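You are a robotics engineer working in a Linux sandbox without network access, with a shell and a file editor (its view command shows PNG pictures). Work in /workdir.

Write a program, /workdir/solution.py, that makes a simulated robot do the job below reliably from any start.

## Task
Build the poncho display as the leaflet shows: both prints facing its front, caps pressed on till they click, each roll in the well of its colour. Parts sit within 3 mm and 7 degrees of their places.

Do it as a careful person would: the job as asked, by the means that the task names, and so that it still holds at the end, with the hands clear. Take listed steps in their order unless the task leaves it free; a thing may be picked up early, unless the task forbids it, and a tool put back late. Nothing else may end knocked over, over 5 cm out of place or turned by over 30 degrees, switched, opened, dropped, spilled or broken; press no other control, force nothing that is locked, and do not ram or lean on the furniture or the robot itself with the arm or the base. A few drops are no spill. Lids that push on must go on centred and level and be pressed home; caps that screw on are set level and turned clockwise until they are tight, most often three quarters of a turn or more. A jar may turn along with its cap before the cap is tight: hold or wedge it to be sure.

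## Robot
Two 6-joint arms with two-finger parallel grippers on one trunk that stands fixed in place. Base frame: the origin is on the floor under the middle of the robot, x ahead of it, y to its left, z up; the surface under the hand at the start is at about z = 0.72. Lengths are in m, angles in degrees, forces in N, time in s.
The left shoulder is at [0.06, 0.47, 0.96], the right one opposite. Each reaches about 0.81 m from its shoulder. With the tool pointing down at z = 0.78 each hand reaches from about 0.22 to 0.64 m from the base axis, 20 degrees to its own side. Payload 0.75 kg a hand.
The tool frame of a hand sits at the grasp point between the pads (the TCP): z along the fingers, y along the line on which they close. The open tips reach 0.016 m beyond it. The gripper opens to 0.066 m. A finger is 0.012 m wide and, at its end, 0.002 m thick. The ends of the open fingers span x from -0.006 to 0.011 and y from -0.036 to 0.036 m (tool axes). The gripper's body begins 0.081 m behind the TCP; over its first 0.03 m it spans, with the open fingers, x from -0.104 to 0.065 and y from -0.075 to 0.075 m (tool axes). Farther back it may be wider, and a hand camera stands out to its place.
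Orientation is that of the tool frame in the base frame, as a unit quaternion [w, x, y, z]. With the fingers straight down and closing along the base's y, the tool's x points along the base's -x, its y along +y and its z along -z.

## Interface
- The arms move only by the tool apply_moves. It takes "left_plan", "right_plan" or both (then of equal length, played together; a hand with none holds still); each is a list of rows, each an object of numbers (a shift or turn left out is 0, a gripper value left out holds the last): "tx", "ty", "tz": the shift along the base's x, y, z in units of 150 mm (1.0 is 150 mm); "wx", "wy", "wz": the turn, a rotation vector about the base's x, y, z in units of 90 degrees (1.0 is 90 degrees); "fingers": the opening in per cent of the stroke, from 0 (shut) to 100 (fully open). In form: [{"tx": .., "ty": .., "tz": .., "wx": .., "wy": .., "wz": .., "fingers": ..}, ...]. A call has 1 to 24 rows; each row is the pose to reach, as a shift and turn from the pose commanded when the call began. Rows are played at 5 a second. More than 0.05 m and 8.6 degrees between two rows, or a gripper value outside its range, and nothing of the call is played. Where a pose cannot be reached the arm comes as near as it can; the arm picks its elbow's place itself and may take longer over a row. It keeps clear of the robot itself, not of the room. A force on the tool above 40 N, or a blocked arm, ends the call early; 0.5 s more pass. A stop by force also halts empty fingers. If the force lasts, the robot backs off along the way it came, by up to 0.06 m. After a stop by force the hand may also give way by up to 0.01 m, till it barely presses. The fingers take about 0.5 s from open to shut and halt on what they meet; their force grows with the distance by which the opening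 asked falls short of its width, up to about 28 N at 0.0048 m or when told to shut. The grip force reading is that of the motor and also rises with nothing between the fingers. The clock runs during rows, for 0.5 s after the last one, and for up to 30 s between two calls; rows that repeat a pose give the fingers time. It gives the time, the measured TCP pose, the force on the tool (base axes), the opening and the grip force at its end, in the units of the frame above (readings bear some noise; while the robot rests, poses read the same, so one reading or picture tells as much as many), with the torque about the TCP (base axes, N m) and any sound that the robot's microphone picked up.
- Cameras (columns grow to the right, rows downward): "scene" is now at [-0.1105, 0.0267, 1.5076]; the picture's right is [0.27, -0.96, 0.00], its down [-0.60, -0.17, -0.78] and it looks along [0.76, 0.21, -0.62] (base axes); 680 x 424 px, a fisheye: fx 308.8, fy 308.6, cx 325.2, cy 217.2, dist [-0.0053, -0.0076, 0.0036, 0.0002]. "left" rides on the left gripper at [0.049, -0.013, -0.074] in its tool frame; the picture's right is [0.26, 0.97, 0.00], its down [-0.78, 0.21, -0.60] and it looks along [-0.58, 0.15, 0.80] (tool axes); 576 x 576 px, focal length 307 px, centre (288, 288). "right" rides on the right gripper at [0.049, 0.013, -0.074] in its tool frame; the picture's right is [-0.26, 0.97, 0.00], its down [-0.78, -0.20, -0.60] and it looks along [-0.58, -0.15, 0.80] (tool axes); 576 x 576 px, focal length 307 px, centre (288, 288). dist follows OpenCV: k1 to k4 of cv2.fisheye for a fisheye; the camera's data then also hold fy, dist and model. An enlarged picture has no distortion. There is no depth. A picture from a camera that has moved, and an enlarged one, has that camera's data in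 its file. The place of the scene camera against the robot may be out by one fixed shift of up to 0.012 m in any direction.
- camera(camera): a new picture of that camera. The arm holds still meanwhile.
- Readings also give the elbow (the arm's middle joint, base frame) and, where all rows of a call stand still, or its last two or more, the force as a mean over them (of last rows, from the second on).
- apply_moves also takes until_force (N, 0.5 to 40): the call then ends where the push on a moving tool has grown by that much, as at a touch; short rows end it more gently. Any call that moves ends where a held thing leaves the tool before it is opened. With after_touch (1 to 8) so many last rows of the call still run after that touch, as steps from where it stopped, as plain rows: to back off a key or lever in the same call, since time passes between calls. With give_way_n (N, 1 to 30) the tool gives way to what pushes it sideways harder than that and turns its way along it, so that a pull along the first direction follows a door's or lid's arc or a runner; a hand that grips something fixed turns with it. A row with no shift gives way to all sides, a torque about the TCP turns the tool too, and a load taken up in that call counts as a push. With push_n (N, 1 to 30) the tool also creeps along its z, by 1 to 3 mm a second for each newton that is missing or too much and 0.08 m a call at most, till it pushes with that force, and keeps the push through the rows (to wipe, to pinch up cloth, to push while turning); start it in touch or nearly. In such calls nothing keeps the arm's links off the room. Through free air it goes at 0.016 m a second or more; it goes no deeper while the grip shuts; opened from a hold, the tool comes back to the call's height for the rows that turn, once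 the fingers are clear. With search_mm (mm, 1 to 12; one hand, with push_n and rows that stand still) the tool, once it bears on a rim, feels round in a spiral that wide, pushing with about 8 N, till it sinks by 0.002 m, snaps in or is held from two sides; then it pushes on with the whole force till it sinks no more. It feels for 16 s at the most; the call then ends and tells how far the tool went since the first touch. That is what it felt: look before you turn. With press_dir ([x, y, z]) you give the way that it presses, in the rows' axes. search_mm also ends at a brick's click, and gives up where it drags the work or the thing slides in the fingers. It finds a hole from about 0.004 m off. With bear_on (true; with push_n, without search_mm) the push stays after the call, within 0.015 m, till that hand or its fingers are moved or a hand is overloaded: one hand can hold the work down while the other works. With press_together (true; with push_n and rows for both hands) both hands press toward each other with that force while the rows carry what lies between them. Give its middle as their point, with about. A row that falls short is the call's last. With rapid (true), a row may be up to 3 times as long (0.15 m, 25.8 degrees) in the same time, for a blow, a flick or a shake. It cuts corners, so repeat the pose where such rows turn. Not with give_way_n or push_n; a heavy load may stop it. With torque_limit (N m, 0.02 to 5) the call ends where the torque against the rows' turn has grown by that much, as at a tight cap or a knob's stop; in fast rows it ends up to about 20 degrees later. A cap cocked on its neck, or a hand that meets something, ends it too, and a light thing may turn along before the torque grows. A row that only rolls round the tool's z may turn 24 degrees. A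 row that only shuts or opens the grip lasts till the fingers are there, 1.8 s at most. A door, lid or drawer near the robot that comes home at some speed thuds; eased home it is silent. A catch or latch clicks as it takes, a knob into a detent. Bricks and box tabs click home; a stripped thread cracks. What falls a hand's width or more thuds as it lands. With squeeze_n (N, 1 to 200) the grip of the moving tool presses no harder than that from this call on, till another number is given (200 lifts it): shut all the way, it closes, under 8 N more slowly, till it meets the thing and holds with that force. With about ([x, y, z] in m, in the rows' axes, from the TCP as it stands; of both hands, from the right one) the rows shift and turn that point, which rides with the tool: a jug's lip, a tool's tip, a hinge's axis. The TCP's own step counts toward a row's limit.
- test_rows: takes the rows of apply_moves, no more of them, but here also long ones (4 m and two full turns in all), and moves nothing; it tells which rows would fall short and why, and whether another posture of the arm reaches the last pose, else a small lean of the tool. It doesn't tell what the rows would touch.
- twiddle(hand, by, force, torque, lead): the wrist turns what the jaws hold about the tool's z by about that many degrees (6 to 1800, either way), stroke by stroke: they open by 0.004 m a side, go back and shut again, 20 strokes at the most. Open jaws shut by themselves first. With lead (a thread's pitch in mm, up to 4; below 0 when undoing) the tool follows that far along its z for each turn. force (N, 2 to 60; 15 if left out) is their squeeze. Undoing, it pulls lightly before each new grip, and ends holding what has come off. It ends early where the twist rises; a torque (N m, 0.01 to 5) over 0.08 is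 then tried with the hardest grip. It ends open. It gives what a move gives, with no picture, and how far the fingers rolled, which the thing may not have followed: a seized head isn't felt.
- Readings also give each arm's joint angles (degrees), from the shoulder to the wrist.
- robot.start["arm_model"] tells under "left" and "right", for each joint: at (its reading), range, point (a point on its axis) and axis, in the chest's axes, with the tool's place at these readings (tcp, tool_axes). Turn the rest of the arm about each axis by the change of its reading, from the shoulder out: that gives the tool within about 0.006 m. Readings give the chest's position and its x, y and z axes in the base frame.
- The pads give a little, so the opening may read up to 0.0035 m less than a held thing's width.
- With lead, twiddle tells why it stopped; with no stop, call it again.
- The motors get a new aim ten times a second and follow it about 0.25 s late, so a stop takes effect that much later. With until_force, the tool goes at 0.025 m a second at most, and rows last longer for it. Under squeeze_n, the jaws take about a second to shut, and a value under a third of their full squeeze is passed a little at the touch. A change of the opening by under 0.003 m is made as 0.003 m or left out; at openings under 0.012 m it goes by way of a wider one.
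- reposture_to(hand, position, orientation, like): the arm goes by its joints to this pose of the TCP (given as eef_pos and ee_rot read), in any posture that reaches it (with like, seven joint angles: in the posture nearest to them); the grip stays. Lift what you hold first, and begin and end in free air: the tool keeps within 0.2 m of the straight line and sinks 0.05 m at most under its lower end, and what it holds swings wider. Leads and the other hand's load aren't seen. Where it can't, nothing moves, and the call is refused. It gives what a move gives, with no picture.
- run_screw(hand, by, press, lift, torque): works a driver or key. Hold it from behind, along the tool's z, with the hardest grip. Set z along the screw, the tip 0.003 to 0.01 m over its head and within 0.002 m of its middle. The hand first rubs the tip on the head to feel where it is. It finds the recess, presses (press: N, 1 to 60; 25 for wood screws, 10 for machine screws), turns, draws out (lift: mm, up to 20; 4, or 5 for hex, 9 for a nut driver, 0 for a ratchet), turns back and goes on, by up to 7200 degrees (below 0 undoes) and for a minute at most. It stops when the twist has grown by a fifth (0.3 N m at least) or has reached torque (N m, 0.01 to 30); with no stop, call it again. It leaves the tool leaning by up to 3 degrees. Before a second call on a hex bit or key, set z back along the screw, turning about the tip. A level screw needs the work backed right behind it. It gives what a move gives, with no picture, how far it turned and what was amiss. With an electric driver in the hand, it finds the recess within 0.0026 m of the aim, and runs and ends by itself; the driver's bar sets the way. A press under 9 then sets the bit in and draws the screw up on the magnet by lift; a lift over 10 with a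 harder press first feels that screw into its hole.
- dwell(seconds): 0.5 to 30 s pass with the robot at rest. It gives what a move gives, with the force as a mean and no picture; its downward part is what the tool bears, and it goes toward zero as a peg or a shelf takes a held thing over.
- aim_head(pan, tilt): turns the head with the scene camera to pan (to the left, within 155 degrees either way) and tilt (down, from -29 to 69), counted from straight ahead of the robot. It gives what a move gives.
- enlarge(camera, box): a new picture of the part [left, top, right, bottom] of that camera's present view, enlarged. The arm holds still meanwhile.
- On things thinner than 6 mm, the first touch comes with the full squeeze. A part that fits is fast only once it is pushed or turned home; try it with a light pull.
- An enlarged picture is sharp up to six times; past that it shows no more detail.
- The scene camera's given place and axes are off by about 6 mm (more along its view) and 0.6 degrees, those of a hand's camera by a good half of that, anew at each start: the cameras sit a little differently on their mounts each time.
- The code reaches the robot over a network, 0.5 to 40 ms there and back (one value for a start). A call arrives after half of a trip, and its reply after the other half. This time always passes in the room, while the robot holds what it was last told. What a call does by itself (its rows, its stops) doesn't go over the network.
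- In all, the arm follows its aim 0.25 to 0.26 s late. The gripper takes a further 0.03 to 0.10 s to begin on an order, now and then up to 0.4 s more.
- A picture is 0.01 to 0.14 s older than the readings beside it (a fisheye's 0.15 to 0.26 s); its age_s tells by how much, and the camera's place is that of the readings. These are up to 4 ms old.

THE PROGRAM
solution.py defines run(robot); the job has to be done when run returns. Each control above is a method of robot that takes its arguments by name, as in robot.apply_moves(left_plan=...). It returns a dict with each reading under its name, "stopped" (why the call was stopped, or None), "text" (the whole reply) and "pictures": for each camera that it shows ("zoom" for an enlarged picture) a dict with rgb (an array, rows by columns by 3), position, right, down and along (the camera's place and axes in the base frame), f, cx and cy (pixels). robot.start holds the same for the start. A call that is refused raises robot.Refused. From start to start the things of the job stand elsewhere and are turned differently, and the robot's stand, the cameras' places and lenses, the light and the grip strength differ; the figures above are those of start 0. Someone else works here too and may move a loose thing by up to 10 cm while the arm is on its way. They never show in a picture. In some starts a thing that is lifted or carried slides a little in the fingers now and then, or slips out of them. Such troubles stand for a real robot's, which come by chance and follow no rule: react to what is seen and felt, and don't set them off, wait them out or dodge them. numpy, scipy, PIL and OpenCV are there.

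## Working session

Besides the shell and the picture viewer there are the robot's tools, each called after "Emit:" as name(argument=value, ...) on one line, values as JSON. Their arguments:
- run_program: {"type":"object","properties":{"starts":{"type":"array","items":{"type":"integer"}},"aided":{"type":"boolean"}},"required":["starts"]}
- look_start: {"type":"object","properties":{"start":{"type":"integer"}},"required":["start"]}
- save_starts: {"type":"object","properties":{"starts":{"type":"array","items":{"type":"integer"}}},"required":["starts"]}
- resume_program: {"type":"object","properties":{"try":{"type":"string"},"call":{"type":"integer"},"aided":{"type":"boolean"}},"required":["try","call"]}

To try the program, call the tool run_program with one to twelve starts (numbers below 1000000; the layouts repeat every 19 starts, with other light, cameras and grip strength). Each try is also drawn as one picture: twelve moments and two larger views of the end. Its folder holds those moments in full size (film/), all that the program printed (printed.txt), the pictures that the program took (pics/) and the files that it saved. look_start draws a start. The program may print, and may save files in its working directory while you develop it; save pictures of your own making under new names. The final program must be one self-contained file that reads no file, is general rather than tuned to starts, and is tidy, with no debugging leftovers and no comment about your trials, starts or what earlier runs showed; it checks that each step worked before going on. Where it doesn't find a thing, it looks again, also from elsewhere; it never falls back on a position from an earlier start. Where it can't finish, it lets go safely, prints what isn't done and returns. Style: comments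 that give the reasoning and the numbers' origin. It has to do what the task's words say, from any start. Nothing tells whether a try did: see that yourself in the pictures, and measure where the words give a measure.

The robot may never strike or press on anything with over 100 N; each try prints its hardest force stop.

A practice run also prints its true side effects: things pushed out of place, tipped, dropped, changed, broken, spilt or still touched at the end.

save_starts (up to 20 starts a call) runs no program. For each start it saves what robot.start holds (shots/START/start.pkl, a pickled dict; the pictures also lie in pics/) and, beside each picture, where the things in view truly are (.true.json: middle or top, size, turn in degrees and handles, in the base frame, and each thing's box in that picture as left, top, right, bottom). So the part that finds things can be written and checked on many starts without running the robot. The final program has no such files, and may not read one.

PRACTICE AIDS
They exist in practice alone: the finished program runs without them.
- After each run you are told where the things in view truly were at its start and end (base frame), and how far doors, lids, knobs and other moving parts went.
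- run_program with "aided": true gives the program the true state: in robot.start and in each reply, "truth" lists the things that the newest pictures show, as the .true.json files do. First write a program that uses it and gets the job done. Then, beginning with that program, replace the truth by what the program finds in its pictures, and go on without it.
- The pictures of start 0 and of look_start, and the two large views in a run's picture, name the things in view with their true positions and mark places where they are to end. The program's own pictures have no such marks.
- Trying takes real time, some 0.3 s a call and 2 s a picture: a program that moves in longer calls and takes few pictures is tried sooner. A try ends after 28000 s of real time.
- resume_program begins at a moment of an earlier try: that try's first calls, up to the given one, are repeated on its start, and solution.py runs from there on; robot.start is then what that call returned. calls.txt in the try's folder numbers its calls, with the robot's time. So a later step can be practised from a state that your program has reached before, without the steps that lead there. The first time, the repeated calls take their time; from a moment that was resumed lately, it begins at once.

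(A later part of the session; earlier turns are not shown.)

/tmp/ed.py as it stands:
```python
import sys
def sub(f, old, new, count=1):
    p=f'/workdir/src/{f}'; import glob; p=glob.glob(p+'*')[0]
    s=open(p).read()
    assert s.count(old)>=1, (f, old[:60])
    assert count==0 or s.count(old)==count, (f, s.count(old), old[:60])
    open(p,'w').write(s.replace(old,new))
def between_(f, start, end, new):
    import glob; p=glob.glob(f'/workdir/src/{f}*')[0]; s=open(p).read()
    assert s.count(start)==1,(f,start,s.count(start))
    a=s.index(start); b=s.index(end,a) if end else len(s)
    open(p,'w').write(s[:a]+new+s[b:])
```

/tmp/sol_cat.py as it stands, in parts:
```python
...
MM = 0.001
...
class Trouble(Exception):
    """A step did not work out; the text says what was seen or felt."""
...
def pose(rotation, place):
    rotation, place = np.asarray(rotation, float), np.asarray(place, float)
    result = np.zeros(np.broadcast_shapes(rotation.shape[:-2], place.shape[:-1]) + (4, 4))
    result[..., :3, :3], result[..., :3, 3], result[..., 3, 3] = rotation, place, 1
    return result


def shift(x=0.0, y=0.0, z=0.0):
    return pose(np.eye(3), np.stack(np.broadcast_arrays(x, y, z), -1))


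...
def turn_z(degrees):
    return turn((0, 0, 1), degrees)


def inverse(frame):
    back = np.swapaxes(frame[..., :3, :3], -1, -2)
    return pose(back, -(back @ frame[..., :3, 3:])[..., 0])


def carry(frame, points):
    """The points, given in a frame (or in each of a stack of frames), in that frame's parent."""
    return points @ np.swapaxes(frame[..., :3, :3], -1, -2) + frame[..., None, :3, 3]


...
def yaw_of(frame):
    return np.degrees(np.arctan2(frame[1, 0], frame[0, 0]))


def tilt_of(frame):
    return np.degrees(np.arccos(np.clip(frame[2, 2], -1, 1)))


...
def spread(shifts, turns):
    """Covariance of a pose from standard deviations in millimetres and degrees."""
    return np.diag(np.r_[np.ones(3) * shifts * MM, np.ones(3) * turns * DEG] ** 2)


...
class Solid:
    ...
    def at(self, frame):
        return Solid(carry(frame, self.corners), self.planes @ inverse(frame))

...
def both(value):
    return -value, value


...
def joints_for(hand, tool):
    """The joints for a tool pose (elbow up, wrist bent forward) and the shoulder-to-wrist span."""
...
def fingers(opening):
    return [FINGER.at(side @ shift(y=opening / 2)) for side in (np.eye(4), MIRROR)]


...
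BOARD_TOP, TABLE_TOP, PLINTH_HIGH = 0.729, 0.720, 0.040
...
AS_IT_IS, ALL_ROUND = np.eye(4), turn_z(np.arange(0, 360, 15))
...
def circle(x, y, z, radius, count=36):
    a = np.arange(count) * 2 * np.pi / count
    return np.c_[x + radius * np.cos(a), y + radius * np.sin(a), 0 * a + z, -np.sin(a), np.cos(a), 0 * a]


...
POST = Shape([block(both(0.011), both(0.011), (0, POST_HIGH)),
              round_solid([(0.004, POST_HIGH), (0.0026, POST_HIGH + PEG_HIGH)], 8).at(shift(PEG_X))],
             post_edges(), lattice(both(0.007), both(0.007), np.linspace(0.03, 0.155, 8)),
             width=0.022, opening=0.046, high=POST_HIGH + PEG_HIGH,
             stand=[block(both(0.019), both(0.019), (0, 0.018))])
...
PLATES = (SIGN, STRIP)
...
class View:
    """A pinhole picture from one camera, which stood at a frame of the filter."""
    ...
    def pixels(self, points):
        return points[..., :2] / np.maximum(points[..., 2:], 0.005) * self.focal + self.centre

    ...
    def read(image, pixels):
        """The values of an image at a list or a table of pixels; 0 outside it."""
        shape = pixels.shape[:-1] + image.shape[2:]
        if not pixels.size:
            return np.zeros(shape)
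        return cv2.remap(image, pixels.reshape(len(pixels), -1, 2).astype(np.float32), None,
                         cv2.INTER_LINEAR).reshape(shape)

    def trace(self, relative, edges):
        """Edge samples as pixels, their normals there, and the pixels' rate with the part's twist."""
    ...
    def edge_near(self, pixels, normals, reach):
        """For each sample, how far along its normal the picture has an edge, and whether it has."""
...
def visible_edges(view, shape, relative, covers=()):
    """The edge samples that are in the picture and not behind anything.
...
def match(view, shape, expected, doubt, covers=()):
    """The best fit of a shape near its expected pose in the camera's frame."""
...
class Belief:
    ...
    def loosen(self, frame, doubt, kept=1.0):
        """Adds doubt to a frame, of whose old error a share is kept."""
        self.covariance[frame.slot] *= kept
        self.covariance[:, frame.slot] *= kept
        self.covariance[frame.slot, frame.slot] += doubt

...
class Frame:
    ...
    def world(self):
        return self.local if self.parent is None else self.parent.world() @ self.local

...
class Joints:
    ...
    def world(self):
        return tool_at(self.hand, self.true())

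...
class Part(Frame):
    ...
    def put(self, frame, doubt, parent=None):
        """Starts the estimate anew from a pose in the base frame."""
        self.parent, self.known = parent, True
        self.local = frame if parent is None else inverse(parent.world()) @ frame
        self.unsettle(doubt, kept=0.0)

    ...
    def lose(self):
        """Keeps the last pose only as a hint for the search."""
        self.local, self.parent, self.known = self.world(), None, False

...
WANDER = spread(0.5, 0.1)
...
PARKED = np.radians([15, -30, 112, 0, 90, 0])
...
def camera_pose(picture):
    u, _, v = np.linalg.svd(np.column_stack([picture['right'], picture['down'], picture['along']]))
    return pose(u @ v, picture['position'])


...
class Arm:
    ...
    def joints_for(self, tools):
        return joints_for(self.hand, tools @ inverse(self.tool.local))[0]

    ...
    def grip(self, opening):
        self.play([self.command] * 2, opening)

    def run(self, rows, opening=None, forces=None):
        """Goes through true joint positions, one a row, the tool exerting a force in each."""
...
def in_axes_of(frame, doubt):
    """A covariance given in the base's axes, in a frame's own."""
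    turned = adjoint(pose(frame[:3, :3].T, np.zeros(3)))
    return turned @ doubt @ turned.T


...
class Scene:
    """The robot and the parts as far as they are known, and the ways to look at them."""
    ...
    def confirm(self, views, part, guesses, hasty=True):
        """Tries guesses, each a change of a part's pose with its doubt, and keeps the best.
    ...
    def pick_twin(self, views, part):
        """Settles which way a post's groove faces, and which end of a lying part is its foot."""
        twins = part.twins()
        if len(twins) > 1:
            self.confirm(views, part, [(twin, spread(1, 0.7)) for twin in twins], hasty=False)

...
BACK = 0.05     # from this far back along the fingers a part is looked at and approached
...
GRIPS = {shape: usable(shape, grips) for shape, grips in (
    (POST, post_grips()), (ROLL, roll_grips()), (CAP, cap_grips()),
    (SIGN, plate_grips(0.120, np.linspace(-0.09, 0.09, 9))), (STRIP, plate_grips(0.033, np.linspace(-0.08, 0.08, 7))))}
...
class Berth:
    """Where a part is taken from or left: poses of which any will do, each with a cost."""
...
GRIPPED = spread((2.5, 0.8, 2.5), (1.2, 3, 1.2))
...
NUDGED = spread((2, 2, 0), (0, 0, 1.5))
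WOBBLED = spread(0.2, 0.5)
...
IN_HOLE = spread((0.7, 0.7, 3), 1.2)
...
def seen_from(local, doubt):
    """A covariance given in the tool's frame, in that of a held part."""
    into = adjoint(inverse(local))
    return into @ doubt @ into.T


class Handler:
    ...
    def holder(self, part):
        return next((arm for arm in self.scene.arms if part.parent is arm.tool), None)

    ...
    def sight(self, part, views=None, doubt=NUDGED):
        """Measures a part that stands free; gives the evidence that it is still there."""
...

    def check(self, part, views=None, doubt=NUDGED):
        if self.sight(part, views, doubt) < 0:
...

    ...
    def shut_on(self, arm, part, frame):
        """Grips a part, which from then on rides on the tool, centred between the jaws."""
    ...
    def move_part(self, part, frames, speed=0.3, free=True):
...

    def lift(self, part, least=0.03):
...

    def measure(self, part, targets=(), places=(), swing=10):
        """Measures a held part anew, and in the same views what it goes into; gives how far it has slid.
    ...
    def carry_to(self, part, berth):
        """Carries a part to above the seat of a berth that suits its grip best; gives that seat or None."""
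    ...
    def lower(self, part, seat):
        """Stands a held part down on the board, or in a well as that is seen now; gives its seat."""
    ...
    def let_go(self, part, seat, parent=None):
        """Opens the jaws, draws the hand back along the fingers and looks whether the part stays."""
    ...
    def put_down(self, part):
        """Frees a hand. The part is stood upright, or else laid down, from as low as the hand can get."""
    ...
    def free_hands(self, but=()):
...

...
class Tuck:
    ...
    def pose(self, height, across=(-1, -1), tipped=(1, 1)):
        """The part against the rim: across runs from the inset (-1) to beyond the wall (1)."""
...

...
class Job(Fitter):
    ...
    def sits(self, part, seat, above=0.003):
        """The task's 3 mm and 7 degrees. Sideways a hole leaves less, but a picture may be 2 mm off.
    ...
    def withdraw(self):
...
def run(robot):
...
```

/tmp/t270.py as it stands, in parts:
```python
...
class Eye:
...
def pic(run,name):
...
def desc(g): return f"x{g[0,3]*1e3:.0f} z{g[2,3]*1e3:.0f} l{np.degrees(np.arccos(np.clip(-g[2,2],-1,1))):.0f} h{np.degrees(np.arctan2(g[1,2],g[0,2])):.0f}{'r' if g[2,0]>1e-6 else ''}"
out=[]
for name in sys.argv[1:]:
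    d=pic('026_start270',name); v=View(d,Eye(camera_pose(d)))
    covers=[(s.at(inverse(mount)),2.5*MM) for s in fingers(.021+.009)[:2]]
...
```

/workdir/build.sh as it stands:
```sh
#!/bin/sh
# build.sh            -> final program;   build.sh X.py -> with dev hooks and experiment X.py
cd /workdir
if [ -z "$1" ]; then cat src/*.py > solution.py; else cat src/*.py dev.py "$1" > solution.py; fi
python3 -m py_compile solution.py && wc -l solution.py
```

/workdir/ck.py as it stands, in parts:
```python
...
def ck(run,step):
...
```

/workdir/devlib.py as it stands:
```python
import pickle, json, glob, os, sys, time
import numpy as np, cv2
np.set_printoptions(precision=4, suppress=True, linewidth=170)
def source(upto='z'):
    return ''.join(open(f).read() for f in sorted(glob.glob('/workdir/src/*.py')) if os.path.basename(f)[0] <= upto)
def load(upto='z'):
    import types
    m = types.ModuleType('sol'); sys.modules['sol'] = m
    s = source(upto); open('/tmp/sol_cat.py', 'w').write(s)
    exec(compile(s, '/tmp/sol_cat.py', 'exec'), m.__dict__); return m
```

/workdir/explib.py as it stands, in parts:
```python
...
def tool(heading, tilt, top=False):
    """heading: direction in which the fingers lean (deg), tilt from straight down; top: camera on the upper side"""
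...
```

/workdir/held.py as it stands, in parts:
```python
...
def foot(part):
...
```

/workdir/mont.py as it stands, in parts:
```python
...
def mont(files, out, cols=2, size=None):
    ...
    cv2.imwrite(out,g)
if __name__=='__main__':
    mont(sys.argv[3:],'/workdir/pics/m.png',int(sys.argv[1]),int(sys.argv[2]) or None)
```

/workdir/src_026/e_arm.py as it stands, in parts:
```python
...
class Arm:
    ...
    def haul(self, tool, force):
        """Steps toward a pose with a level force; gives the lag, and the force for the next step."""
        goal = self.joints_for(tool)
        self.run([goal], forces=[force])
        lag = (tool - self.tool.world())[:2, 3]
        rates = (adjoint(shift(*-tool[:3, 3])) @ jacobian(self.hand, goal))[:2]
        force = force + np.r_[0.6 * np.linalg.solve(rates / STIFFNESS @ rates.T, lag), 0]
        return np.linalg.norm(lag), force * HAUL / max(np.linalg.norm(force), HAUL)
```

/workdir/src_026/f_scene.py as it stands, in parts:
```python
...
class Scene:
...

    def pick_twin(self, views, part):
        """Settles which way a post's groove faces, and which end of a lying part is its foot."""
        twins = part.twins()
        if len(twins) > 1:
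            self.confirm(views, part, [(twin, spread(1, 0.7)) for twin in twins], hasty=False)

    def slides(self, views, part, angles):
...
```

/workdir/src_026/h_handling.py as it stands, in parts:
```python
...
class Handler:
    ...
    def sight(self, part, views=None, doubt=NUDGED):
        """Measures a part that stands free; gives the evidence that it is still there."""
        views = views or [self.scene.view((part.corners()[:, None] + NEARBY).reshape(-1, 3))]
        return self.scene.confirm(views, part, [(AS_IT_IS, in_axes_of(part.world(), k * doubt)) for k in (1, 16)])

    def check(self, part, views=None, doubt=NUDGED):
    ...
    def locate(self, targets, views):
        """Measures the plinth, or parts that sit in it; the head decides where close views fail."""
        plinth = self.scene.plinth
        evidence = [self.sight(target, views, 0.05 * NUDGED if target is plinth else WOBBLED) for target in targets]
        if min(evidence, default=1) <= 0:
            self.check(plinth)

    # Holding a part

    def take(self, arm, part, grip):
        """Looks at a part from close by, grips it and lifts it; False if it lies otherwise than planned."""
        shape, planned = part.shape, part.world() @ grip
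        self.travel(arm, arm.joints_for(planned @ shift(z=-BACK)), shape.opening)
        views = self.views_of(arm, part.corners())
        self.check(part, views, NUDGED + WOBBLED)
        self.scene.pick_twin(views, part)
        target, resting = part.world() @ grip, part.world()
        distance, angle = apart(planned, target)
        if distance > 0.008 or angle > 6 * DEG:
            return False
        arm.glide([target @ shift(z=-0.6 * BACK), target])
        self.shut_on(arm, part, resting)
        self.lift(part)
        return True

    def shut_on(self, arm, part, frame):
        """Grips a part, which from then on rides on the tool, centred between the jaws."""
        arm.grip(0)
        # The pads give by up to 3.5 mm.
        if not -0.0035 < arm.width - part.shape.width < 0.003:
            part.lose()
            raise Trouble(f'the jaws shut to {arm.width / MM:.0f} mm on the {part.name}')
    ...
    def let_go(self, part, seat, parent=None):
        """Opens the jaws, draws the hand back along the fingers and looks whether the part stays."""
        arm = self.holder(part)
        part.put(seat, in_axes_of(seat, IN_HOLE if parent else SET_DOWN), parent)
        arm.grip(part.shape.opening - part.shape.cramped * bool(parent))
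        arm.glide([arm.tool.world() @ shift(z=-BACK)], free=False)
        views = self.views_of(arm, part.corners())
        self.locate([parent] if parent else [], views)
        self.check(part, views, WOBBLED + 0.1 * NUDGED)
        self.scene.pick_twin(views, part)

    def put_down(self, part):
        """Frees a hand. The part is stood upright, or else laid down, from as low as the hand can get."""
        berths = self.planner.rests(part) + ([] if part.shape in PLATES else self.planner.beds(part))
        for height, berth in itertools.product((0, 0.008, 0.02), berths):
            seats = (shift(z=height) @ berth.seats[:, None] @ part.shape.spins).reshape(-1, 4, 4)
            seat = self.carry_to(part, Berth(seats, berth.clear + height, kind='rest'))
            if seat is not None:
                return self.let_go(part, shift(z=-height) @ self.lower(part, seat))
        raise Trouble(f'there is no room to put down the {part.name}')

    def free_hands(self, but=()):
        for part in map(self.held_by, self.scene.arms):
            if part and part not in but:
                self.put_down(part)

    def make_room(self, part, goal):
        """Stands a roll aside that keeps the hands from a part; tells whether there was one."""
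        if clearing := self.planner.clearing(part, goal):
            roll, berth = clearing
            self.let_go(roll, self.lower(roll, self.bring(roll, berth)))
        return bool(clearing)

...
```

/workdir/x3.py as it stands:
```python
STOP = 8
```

View /workdir/pics/m.png

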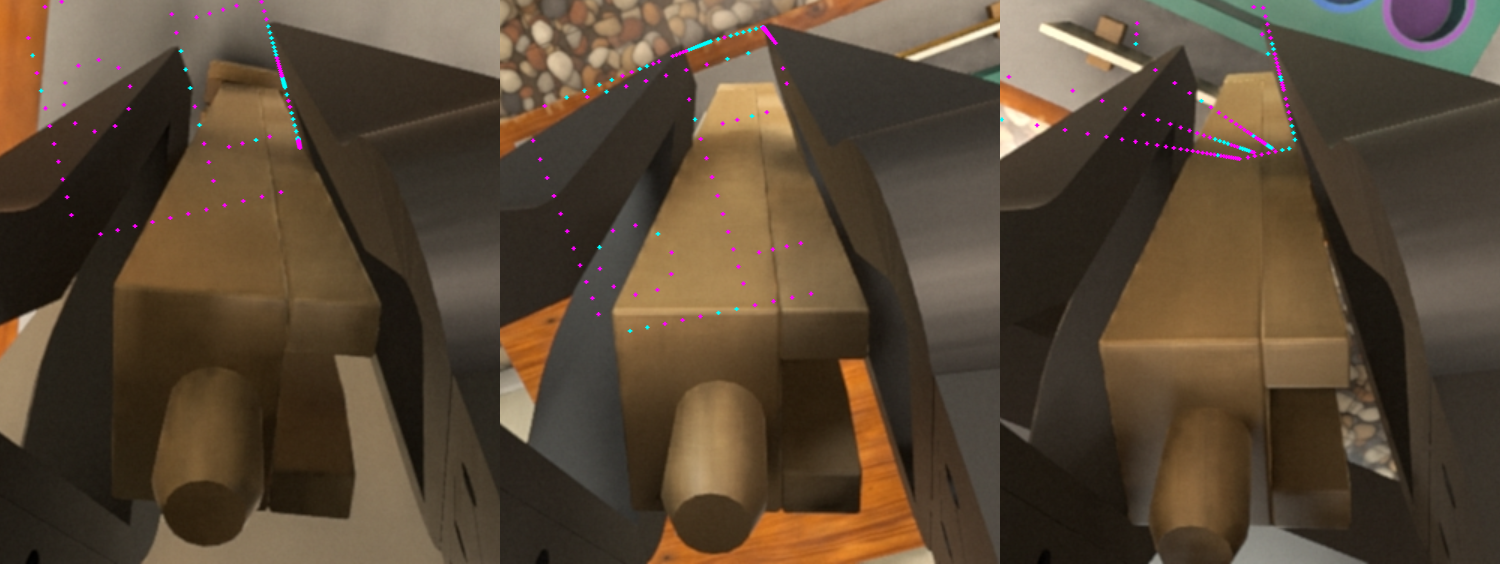

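```bash
cd /workdir && cat > /tmp/t270b.py <<'EOF'
import sys; sys.argv=sys.argv[:1]; sys.path.insert(0,'/workdir')
src=open('/tmp/t270.py').read().split('out=[]')[0]; exec(src)
px=(np.array([(614,311),(866,313),(622,510),(860,512),(718,86),(775,85)],float)-(500,0)+(200,300))/1.5
obj=np.array([(-11,11,158),(11,11,158),(-11,-11,158),(11,-11,158),(-11,11,0),(11,11,0)])*1e-3
d=pic('026_start270','263'); v=View(d,Eye(camera_pose(d)))
ok,r,t=cv2.solvePnP(obj,px,np.array([[v.focal,0,288],[0,v.focal,288],[0,0,1.]]),None,flags=cv2.SOLVEPNP_SQPNP)
rel=pose(cv2.Rodrigues(r)[0],t[:,0]); print(desc(inverse(mount@rel)), inverse(mount@rel)[:3,3], v.pixels(carry(rel,obj))-px)
g=inverse(mount@rel); out=[]
covers=[(s.at(inverse(mount)),2.5*MM) for s in fingers(.021+.009)[:2]]
for name in ('253','263','287'):
    d=pic('026_start270',name); v=View(d,Eye(camera_pose(d)))
    m=match(v,POST,rel,seen_from(inverse(g),GRIPPED),covers); print(m.count,m.share,desc(inverse(mount@m.relative)),inverse(mount@m.relative)[:3,3])
    E=visible_edges(v,POST,m.relative,covers); p,n,_=v.trace(m.relative,E); miss,ok=v.edge_near(p,n,2); ok&=np.abs(miss)<1.3
    im=cv2.resize(v.rgb,None,fx=1.5,fy=1.5)
    for (x,y),o in zip(p*1.5+.25,ok): cv2.circle(im,(int(x*16),int(y*16)),24,(0,255,255) if o else (255,0,255),-1,cv2.LINE_AA,4)
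    out.append(np.ascontiguousarray(im[300:,200:700,::-1]))
mont(out,'/workdir/pics/m.png',3)
EOF
python3 /tmp/t270b.py; grep -n "LEG post" runs/027_start270/dev.txt | cut -c1-150
```

```text
right [[-0.2556 -0.7747 -0.5783  0.0473]
 [ 0.9668 -0.203  -0.1554  0.013 ]
 [ 0.003  -0.5988  0.8009 -0.0726]
 [ 0.      0.      0.      1.    ]]
x-2 z107 l24 h93r [-0.0024  0.0193  0.1068] [[-2.7436 -1.9766]
 [ 0.5269 -2.1836]
 [ 3.144   0.0137]
 [-2.9457  2.2511]
 [ 1.0341 -0.6742]
 [-2.0731 -0.4238]]
111 0.6692690744562761 x-3 z105 l25 h95r [-0.0033  0.0174  0.1053]
115 0.7342715689436342 x-3 z106 l24 h93r [-0.0026  0.0187  0.1065]
115 0.7552583334152286 x-2 z107 l23 h94r [-0.0018  0.0208  0.1066]
280:[156   197s] LEG post cost 4.6 right rest [x0 z70 lean37 head-90] -> [x0 z90 lean49 head90] 1.0s cpu
344:[176   242s] LEG post cost 0.4 left home [x0 z90 lean49 head90] 0.2s cpu
435:[202   301s] LEG post cost 0.1 right home [x0 z50 lean49 head-90] 0.2s cpu
540:[229   365s] LEG post cost 0.4 right home [x0 z90 lean25 head0] 0.1s cpu
554:[232   371s] LEG post cost 0.2 right home [x0 z70 lean60 head-90] 0.1s cpu
656:[257   424s] LEG post cost 0.2 right home [x0 z70 lean37 head-90] 0.1s cpu
```

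View /workdir/pics/m.png

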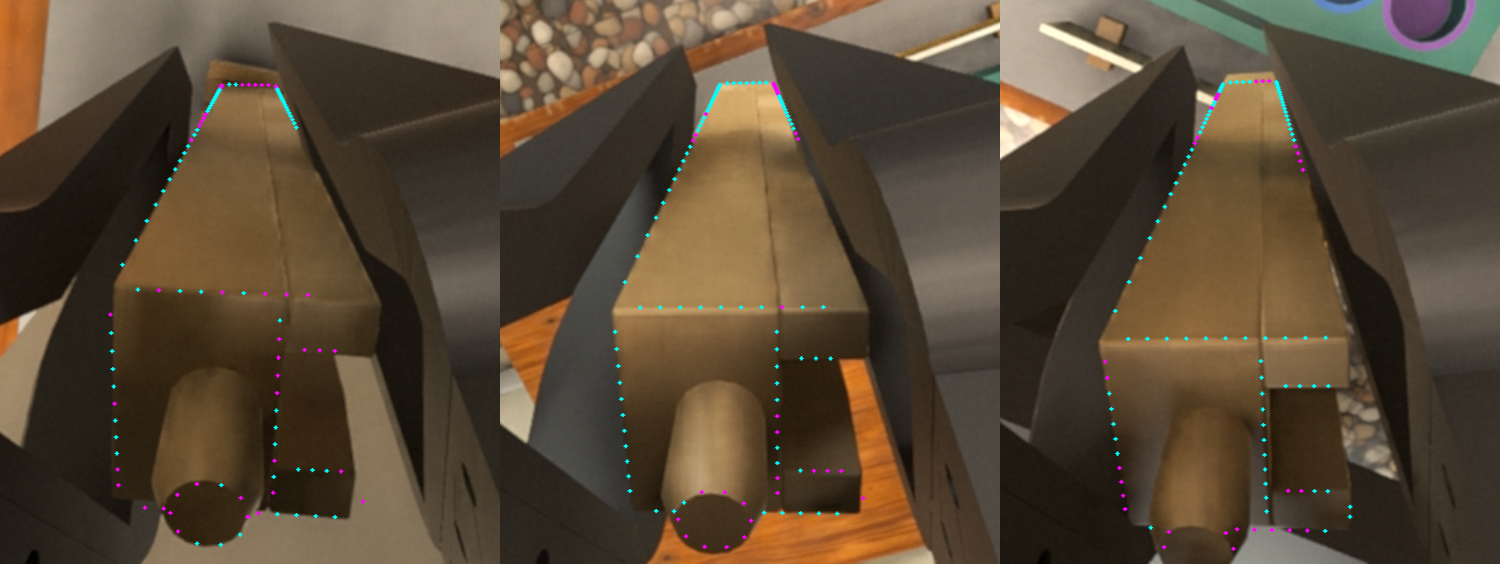

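```bash
cd /workdir && cat >> /tmp/t270b.py <<'EOF'
d=pic('026_start270','253'); v=View(d,Eye(camera_pose(d))); m=match(v,POST,rel,seen_from(inverse(g),GRIPPED),covers)
W=camera_pose(d)@m.relative; print('post in 253',W[:3,3],yaw_of(W),tilt_of(W)); T=camera_pose(d)@inverse(mount); print('tool',T[:3,3],T[:3,2])
d=pic('026_start270','248'); T=camera_pose(d)@inverse(mount); print('tool 248',T[:3,3],T[:3,2], 'target',(T@shift(z=BACK))[:3,3])
EOF
python3 /tmp/t270b.py | tail -3; grep -n "CONFIRM post\|move" runs/027_start270/dev.txt | sed -n 1,40p | grep -n "20[0-9]s\|21[0-9]s\|22[0-9]s" | cut -c1-150; cd runs/026_start270/pics; python3 /workdir/mont.py 4 480 171_zoom.png 172_zoom.png 238_zoom.png 239_zoom.png 242_zoom.png 248_zoom.png 249_zoom.png 254_zoom.png
```

```text
post in 253 [ 0.5778 -0.3431  0.736 ] -171.32916323582086 1.181526462460678
tool [ 0.5826 -0.3578  0.8416] [ 0.1093 -0.4253 -0.8984]
tool 248 [ 0.5778 -0.3294  0.8845] [ 0.186  -0.4037 -0.8958] target [ 0.5871 -0.3496  0.8397]
29:281:[157   204s]    l move 7.0s to [0.279, 0.411, 1.094] err [-0.1 -0.9 -1.1] dq [-0.   -0.08  0.27  0.25 -0.3  -0.21] w=0.0 F=[6.7, -2.2, 4.6]
30:282:[159   213s]    r move 9.3s to [0.581, -0.367, 0.839] err [-1.  -0.4 -0.1] dq [-0.02 -0.03  0.05 -0.13  0.22  0.28] w=45.8 F=[-2.0, -0.7, 3.3]
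31:285:[161   213s] CONFIRM post 99 0.6s cpu
32:294:[161   213s] CONFIRM post 97 1.2s cpu
33:295:[162   217s]    r move 4.1s to [0.578, -0.335, 0.8] err [-0.5 -0.5 -0. ] dq [-0.08 -0.04  0.12  0.05  0.06  0.01] w=45.8 F=[-1.6, -0.5, 3.9]
34:297:[164   220s]    r move 2.0s to [0.578, -0.335, 0.829] err [-0.2 -0.  -0. ] dq [ 0.03  0.03 -0.1  -0.18  0.13  0.3 ] w=20.9 F=[-1.5, -0.7, -7.2]
35:306:[166   220s] CONFIRM post 68 grip [x0 z69 lean37 head-89] [41.  -0.8 55.6] 3.8s cpu
```

View /workdir/pics/m.png

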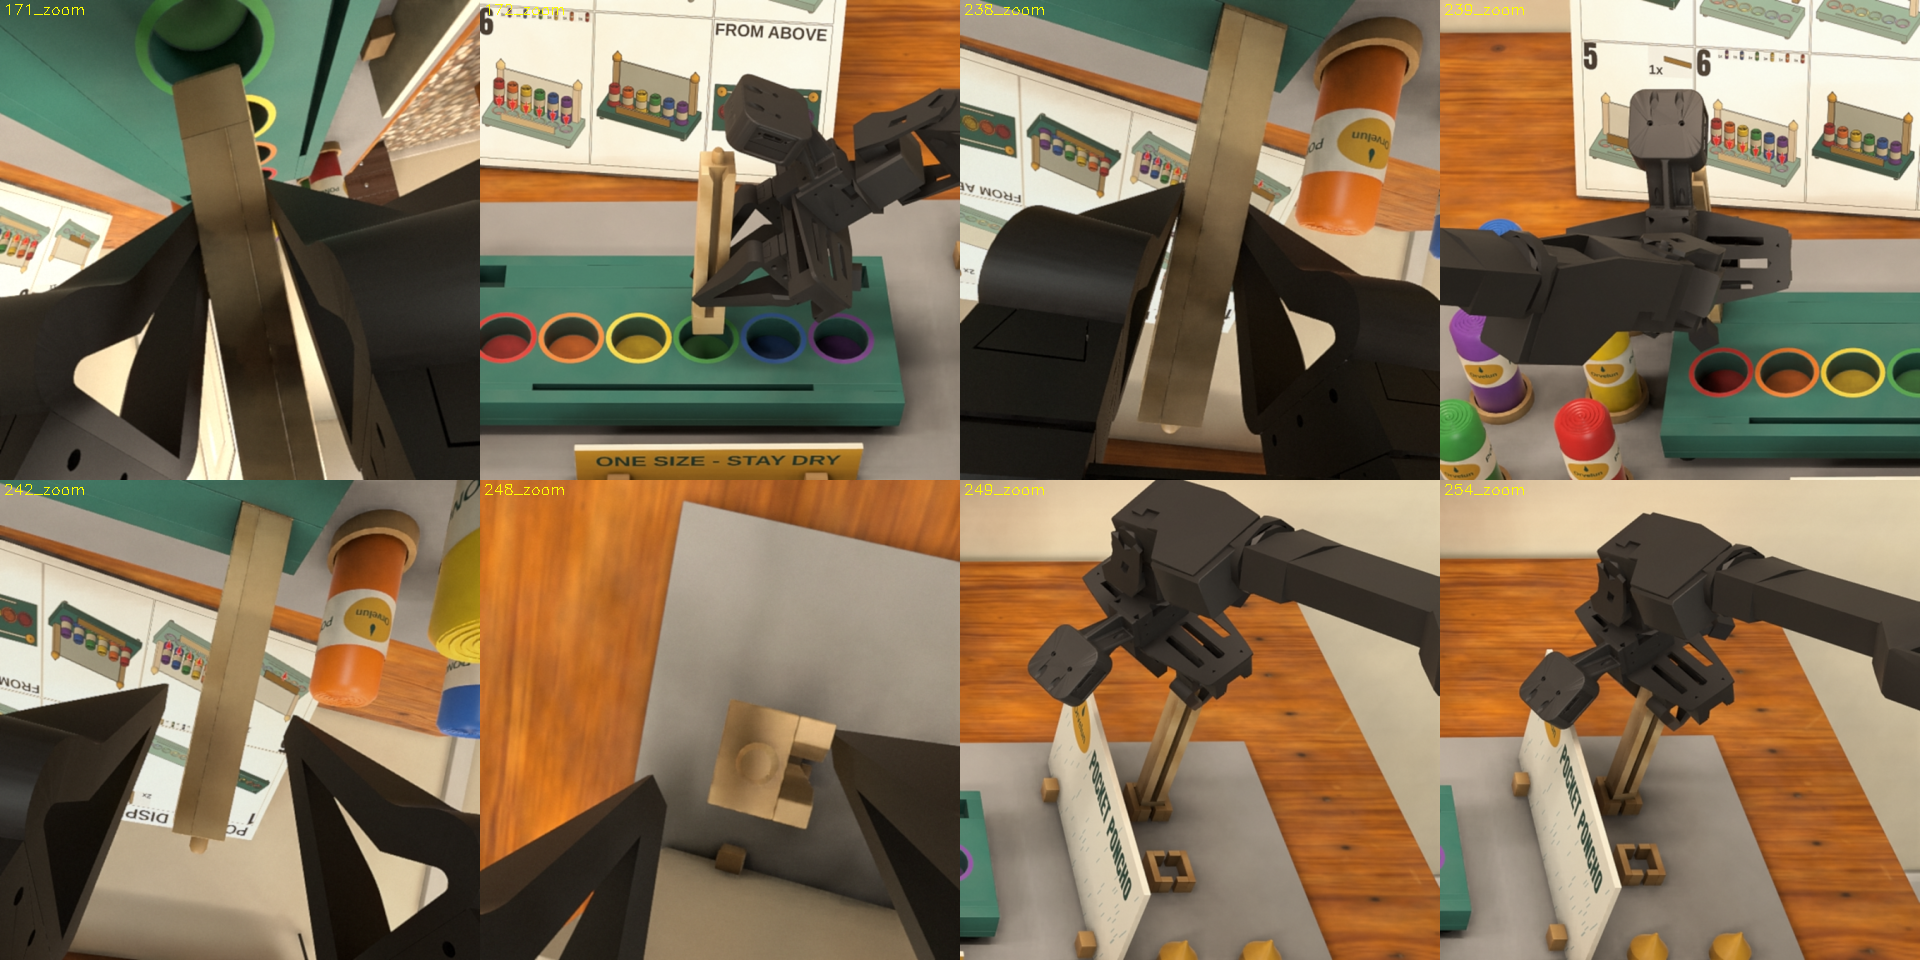

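```bash
cd /workdir && sed -n 260,330p src/f_scene.py; grep -n "class Part" -A75 src/d_belief.py; ./lg.sh 027_start270 250 256 fits | tail -22
```

```text
        """How well a part fits a view near a pose that a search gave."""
        part.put(frame, in_axes_of(frame, doubt))
        doubts = self.belief.doubt(part, view.eye), in_axes_of(frame, ROUGHLY)
        return self.fit(view, part, np.linalg.inv(sum(np.linalg.inv(each + spread(0.01, 0.01)) for each in doubts)))

    def find(self, part, wide, rests, doubt, allowed, arm=None):
        """Searches a wide view for a part, and checks each candidate in a close one."""
        shape, middle, before = part.shape, part.shape.coloured.mean(0, keepdims=True), self.belief.saved()
        likeness = wide.likeness(part.colour) * self.free_of_others(wide, part) * wide.searched
        for rough in distinct(candidates(wide, shape, likeness, rests, allowed), middle, 0.02, 3):
            corners = carry(rough, np.vstack([solid.corners for solid in shape.solids]))
            view = self.view((corners[:, None] + lattice(*[both(0.012)] * 3)).reshape(-1, 3), arm)
            view.grey, view.leeway = wide.grey, wide.leeway
            frames = candidates(view, shape, view.likeness(part.colour) * self.free_of_others(view, part), rests,
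                                lambda points: np.linalg.norm(points - carry(rough, middle), axis=1) < 0.03)
            # Only the fine fit tells which way a post's groove or the plinth's slot faces.
            frames = distinct(frames, shape.coloured, 0.004, 4 if shape in (POST, PLINTH, BOARD, CAP) else 2)
            tried = [self.try_pose(view, part, frame, doubt) for frame in frames]
            found = max(tried, key=lambda each: each.share * each.count ** 0.2, default=None)
            # Where there are more poses to try, or a hand sees the floor as well, more edges agree by chance.
            least = max(shape.sure + 0.1, 0.7 if doubt is FALLEN or arm else 0)
            if found and tells(found, part) and found.share > least:
                part.put(view.eye.world() @ found.relative, doubt)
                turned = self.turn_to_print(view, part) if shape in PLATES else 0
                if turned is not None and self.has_its_colours(view, part):
                    found = self.try_pose(view, part, settled(part.world(), rests) @ turn_z(turned), doubt)
                    if tells(found, part) and found.share > shape.sure:
                        self.belief.fuse(part, view.eye, found)
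                        self.pick_twin([view], part)
                        return True
        self.belief.restore(before)
        part.known = False
        return False

    def find_anyhow(self, part, wide, arm=None):
        """Searches a view for a part that stands or lies on the board, the table or the plinth."""
        standing = ways_to_stand(part.shape)
        if part.shape in (BOARD, PLINTH):
            return self.find(part, wide, standing, STANDING, self.over(self.board, 0.01), arm)

        def beside_plinth(beyond):
            return lambda points: self.over(self.board, beyond)(points) & ~self.over(self.plinth, 0)(points)

        if self.find(part, wide, standing, STANDING, beside_plinth(0.01), arm):
            return True
        # The table's wood is much like a post or a roll. To the head a part that has fallen shows
        # as a change since the start; a hand, which has no such picture, keeps to the grey board.
        around, lying = beside_plinth(0.02 if arm else 0.2), ways_to_lie(part.shape)
        wide.searched = 1 if arm else wide.changed_since(self.first_view)
        # One that stands on the plinth may be on its top or partway down a hole.
        ways = [(lying, around), (shift(z=PLINTH_HIGH) @ lying, self.over(self.plinth, 0.03)),
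                (shift(z=PLINTH_HIGH - 0.008) @ standing, self.over(self.plinth, 0)), (standing, around)]
        if part.shape is POST:
            # It is long enough to come to lean on something.
            ways.append((ways_to_lie(POST, (65, 45, 25)), around))
        return any(self.find(part, wide, rests, FALLEN, allowed, arm) for rests, allowed in ways)
109:class Part(Frame):
110-    """A thing of the job. Its parent is the tool that holds it, the plinth it sits in, or none."""
111-
112-    def __init__(self, belief, name, shape, colour):
113-        super().__init__(belief, np.eye(4), spread(1, 1))
114-        self.name, self.shape, self.colour = name, shape, colour
115-        self.known = False
116-
117-    def solids(self):
118-        frame = self.world()
119-        return [solid.at(frame) for solid in self.shape.solids]
120-
121-    def corners(self):
122-        return np.vstack([solid.corners for solid in self.solids()])
123-
124-    def unsettle(self, doubt, kept=1.0):
125-        """Adds doubt, but none about a round part's own axis: no picture would ever settle that."""
126-        axes = np.r_[np.ones(5), 0 if self.shape.outline else 1]
127-        self.belief.loosen(self, doubt * np.outer(axes, axes), kept)
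128-
129-    def put(self, frame, doubt, parent=None):
130-        """Starts the estimate anew from a pose in the base frame."""
131-        self.parent, self.known = parent, True
132-        self.local = frame if parent is None else inverse(parent.world()) @ frame
133-        self.unsettle(doubt, kept=0.0)
134-
135-    def move(self, change):
136-        """Changes the estimate in its own axes; its error stays the same motion in the room."""
137-        into, covariance = adjoint(inverse(change)), self.belief.covariance
138-        self.local = self.local @ change
139-        covariance[self.slot] = into @ covariance[self.slot]
140-        covariance[:, self.slot] = covariance[:, self.slot] @ into.T
141-
142-    def lose(self):
143-        """Keeps the last pose only as a hint for the search."""
144-        self.local, self.parent, self.known = self.world(), None, False
145-
146-    def twins(self):
147-        """The turns after which a post or a roll looks much the same; a lying one may be end for end."""
148-        turns = turn_z(np.arange(0, 360, 90 if self.shape is POST else 360))
149-        if self.shape in (POST, ROLL) and tilt_of(self.world()) > 45:
150-            high = self.shape.solids[0].corners[:, 2].max()
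151-            turns = np.vstack([turns, shift(z=high) @ turn_x(180) @ turns])
152-        return turns
[250 412s] HEIGHT_OVER post -17.9 rel [0.1 -0.5 -18. -0.1 0.3 0.3]
[251 417s] GRIP right 46 -> 45.8
[252 419s] r move 2.1s to [0.502,-0.142,0.844] err [-0.6 0.5 0.6] w=45.8 F=[7.8,7.9,-8.7]
[254 419s] fit v97 s plinth n=190 share=0.95 d=[-0.1 -0. -0. 0. -0. 0. ] 0.1s
[254 419s] fit v96 r plinth n=41 share=0.99 d=[-0.2 0.3 -0.4 0.1 -0.1 0.1] 0.1s
[254 419s] CONFIRM plinth 47
[254 419s] fit v96 r post n=75 share=0.84 d=[0.3 -0.2 1.8 0.2 0. -0.9] 0.3s
[254 419s] fit v97 s post n=42 share=0.82 d=[-0.5 -0.4 1. 0.3 -0. 1. ] 0.0s
[254 419s] CONFIRM post 39
[254 419s] fit v96 r post n=77 share=0.84 d=[0.1 -0. -0.1 -0.1 -0. -0.4] 0.2s
[254 419s] fit v97 s post n=47 share=0.84 d=[-0.3 -0.3 0.5 0.2 0. 0.5] 0.1s
[254 419s] fit v96 r post n=135 share=0.64 d=[-0.1 -0.1 0. -0. 0. -0.2] 0.2s
[254 419s] fit v97 s post n=32 share=0.71 d=[-0. 0.2 0.3 0. -0.1 0.4] 0.0s
[254 419s] fit v96 r post n=82 share=0.83 d=[-0.1 0.2 -0.9 0. 0. -0.2] 0.2s
[254 419s] fit v97 s post n=31 share=0.73 d=[0.2 0.3 0.4 -0.1 -0. 0.5] 0.1s
[254 419s] fit v96 r post n=84 share=0.83 d=[-0.1 0.1 -0.1 0. 0. -0.3] 0.2s
[254 419s] fit v97 s post n=32 share=0.74 d=[0.4 -0.2 0.5 -0. 0.1 0.5] 0.0s
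[254 419s] CONFIRM post 42
[254 419s] SITS post False [0. -1. 3.1 0.6 -0.1 0.3]
[254 419s] TROUBLE Traceback (most recent call last):
[255 422s] GRIP right 58 -> 58.0
[256 424s] r move 2.0s to [0.47,-0.142,0.862] err [-0.5 0.1 0.6] w=58.0 F=[7.6,8.9,-8.0]
```

```bash
cd /workdir && cat > /tmp/t270c.py <<'EOF'
import sys; sys.path.insert(0,'/workdir')
from ck import *
from mont import mont
RUN='026_start270'
def pic(name):
    d=json.load(open(f'/workdir/runs/{RUN}/pics/{name}_zoom.json')); d['rgb']=np.ascontiguousarray(cv2.imread(f'/workdir/runs/{RUN}/pics/{name}_zoom.png')[...,::-1]); return d
mount0=ck('027_start270',1).scene.arms[1].eye.local
def setup(hand,head,width):
    J=ck('027_start270',6); sc=J.scene; arm=sc.arms[1]
    arm.joints.reading=joints_for('right',camera_pose(pic(hand))@inverse(mount0))[0]; arm.width=width
    sc.arms[0].joints.reading=PARKED.copy()
    arm.tool.local=np.eye(4); sc.belief.loosen(arm.tool,WANDER,0)
    views=[View(pic(hand),arm.eye),View(pic(head),sc.eye)]
    J.views_of=lambda *a:views
    post=[p for p in sc.posts if p not in J.seats][0]
    return J,sc,arm,views,post
_fit=Scene.fit
def fit(s,v,p,d=None):
    m=_fit(s,v,p,d)
    if VERB: print('    ','hand' if v.eye is not s.eye else 'head',m.count,round(m.share,2))
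    return m
Scene.fit=fit; VERB=1
if __name__=='__main__':
  for yaw in (180,206,154,195,225):
    J,sc,arm,views,post=setup('248','249',.046)
    post.put(shift(.578,-.339,BOARD_TOP)@turn_z(yaw),spread((1.5,1.5,.3),(.3,.3,4)))
    print('yaw',yaw,'tool',arm.tool.world()[:3,3],np.degrees(np.arctan2(*arm.tool.world()[1::-1,2])))
    e=J.sight(post,views,NUDGED+WOBBLED); print(' ->',e,post.world()[:3,3],yaw_of(post.world()))
    VERB=0; sc.pick_twin(views,post); VERB=1; print(' twin',post.world()[:3,3],yaw_of(post.world()))
EOF
python3 /tmp/t270c.py
```

```text
yaw 180 tool [ 0.5809 -0.3216  0.8817] -61.49115038165344
     head 114 0.95
     hand 66 0.8
 -> 71.28138679473804 [ 0.5788 -0.3363  0.7293] -179.50108970720086
 twin [ 0.5794 -0.3366  0.7295] -179.4937028036986
yaw 206 tool [ 0.5809 -0.3216  0.8817] -61.49115038165344
     head 104 0.53
     hand 66 0.23
     head 89 0.68
     hand 215 0.04
 -> -14.862321582586151 [ 0.578 -0.339  0.729] -154.0
 twin [ 0.578 -0.339  0.729] -154.0
yaw 154 tool [ 0.5809 -0.3216  0.8817] -61.49115038165344
     head 85 0.7
     hand 63 0.14
     head 68 0.8
     hand 182 0.17
 -> -5.392646164278414 [ 0.578 -0.339  0.729] 154.0
 twin [ 0.578 -0.339  0.729] 154.0
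yaw 195 tool [ 0.5809 -0.3216  0.8817] -61.49115038165344
     head 114 0.95
     hand 66 0.8
 -> 71.10442716427342 [ 0.5786 -0.3363  0.7293] -179.41375677902545
 twin [ 0.5792 -0.3365  0.7295] -179.48564701473308
yaw 225 tool [ 0.5809 -0.3216  0.8817] -61.49115038165344
     head 44 0.89
     hand 66 0.16
     head 44 0.93
     hand 66 0.16
 -> -5.3274728096866255 [ 0.578 -0.339  0.729] -135.0
 twin [ 0.578 -0.339  0.729] -135.0
```

```bash
cd /workdir && cat > /tmp/t270d.py <<'EOF'
import sys; sys.path.insert(0,'/tmp')
import t270c; from t270c import *
G=[g for g in GRIPS[POST][0] if desc(g).replace('x-0','x0') in ('x0 z110 l25 h90r','x0 z110 l25 h0r','x0 z110 l25 h-90r')]
for hand,head in (('253','254'),('263','264'),('287','288')):
  for g in G[:int(sys.argv[1])][::-1] if 0 else [x for x in G if 'h90r' in desc(x)]:
    J,sc,arm,views,post=setup(hand,head,.021)
    post.put(arm.tool.world()@inverse(g),seen_from(inverse(g),GRIPPED),arm.tool)
    print(hand,desc(g))
    for swing in (10,20,180):
        t=time.time()
        t270c.VERB=swing==20
        try: r=J.measure(post,swing=swing); print(' swing',swing,'slid',r,desc(inverse(post.local)),inverse(post.local)[:3,3],time.time()-t); break
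        except Trouble as e: print(' swing',swing,e,time.time()-t)
EOF
python3 /tmp/t270d.py 1
```

```text
253 x0 z110 l25 h90r
 swing 10 the post is not in the fingers as it was 4.461090326309204
     hand 124 0.26
     head 83 0.4
     hand 54 0.39
     head 94 0.61
     hand 37 0.17
     head 91 0.6
     hand 43 0.2
     head 89 0.62
 swing 20 the post is not in the fingers as it was 4.3502466678619385
 swing 180 the post is not in the fingers as it was 11.319854497909546
263 x0 z110 l25 h90r
 swing 10 the post is not in the fingers as it was 5.010716438293457
     hand 130 0.31
     head 124 0.3
     hand 58 0.77
     head 55 0.41
     hand 56 0.76
     head 55 0.41
     hand 99 0.39
     head 93 0.5
 swing 20 the post is not in the fingers as it was 5.145981788635254
 swing 180 slid 0.1862678275070682 x0 z76 l158 h-84 [ 0.0004 -0.0188  0.0759] 11.849086999893188
287 x0 z110 l25 h90r
 swing 10 slid 0.025799130127942212 x-1 z107 l19 h99r [-0.0007  0.0218  0.107 ] 4.904016971588135
```

```bash
cd /workdir && cat > /tmp/p3.py <<'EOF'
import sys; sys.path.insert(0,'/tmp')
from ed import *
sub('h_', '''        return self.scene.confirm(views, part, [(AS_IT_IS, in_axes_of(part.world(), k * doubt)) for k in (1, 16)])
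''', '''        near, far = (in_axes_of(part.world(), k * doubt) for k in (1, 16))
        # From afar and half hidden, a post shows poorly how it is turned; a hand's view settles that.
        askew = (*both(18), *both(36)) if part.shape is POST and not part.parent and len(views) > 1 else ()
        return self.scene.confirm(views, part, [(AS_IT_IS, near)] + [(turn_z(angle), far) for angle in (0, *askew)])
''')
sub('h_', '''        self.shut_on(arm, part, resting)
        self.lift(part)
        return True
''', '''        self.shut_on(arm, part, resting)
        self.lift(part)
        # Gripped askew, a part jams in its stand, and that holds the soft arm down.
        if (part.world() - resting)[2, 3] < 0.012:
            part.lose()
            arm.run([arm.joints_for(target)] * 3)
            arm.grip(shape.opening)
            raise Trouble(f'the {part.name} does not come free')
        return True
''')
sub('h_', '''        self.check(part, views, WOBBLED + 0.1 * NUDGED)
        self.scene.pick_twin(views, part)
''', '''        self.check(part, views, WOBBLED + 0.1 * NUDGED)
        self.scene.pick_twin(views, part, hasty=True)
''')
sub('f_', '''    def pick_twin(self, views, part):
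        """Settles which way a post's groove faces, and which end of a lying part is its foot."""
        twins = part.twins()
        if len(twins) > 1:
            self.confirm(views, part, [(twin, spread(1, 0.7)) for twin in twins], hasty=False)
''', '''    def pick_twin(self, views, part, hasty=False):
        """Settles which way a post's groove faces, and which end of a lying part is its foot."""
        twins = part.twins()
        if len(twins) > 1:
            self.confirm(views, part, [(twin, spread(1, 0.7)) for twin in twins], hasty)
''')
between_('h_', '    def put_down(self, part):', '    def free_hands(', '''    def put_down(self, part):
        """Frees a hand. The part is stood upright, or else laid down, from as low as the hand can get."""
        rests, beds = self.planner.rests(part), [] if part.shape in PLATES else self.planner.beds(part)
        try:
            self.measure(part, swing=20)
            unseen = False
        except Trouble:
            if not self.holder(part):
                raise
            # Where it lies in the fingers cannot be made out, and only a lying part cannot topple.
            unseen = True
        for height, berth in itertools.product((0, 0.008, 0.02), unseen and beds or rests + beds):
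            seats = (shift(z=height) @ berth.seats[:, None] @ part.shape.spins).reshape(-1, 4, 4)
            seat = self.carry_to(part, Berth(seats, berth.clear + height, kind='rest'))
            if seat is not None:
                if unseen:
                    self.move_part(part, [seat], 0.1, free=False)
                return self.let_go(part, shift(z=-height) @ (seat if unseen else self.lower(part, seat)))
        raise Trouble(f'there is no room to put down the {part.name}')

''')
sub('j_', '''        plinth = self.scene.plinth
        if not self.sits(part, seat):
            raise Trouble(f'the {part.name} does not sit right')
''', '''        plinth = self.scene.plinth
        if not self.sits(part, seat):
            # The arm may have hidden from the head the edges that tell a part's height.
            self.withdraw()
            self.check(part, doubt=IN_HOLE)
        if not self.sits(part, seat):
            raise Trouble(f'the {part.name} does not sit right')
''')
sub('e_', '''        goal = self.joints_for(tool)
        self.run([goal], forces=[force])
''', '''        # A fingertip rides up the wall that it pulls on; pushed back down, it would pin the plinth to the board.
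        goal = self.joints_for(shift(z=np.clip((self.tool.world() - tool)[2, 3], 0, 0.008)) @ tool)
        self.run([goal], forces=[force])
''')
EOF
python3 /tmp/p3.py && sed -i 's/for yaw in (180,206,154,195,225)/for yaw in (180,208,154,195,225)/' /tmp/t270c.py && python3 /tmp/t270c.py | grep -v "^     " && echo "STOP = 5" > x3.py && ./build.sh x3.py
```

```text
yaw 180 tool [ 0.5809 -0.3216  0.8817] -61.49115038165344
 -> 71.28138679473804 [ 0.5788 -0.3363  0.7293] -179.50108970720086
 twin [ 0.5794 -0.3366  0.7295] -179.4937028036986
yaw 208 tool [ 0.5809 -0.3216  0.8817] -61.49115038165344
 -> 71.6908409624956 [ 0.5805 -0.3371  0.7298] -179.45001870214233
 twin [ 0.5811 -0.3373  0.7299] -179.47578208231255
yaw 154 tool [ 0.5809 -0.3216  0.8817] -61.49115038165344
 -> 68.12083737321002 [ 0.5807 -0.3371  0.7298] -179.4776976402017
 twin [ 0.5812 -0.3373  0.7299] -179.4750185410414
yaw 195 tool [ 0.5809 -0.3216  0.8817] -61.49115038165344
 -> 71.10442716427342 [ 0.5786 -0.3363  0.7293] -179.41375677902545
 twin [ 0.5792 -0.3365  0.7295] -179.48564701473308
yaw 225 tool [ 0.5809 -0.3216  0.8817] -61.49115038165344
 -> 69.448073153697 [ 0.5805 -0.3371  0.7298] -179.4519491478756
 twin [ 0.5811 -0.3373  0.7299] -179.47544449453184
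2789 solution.py
```

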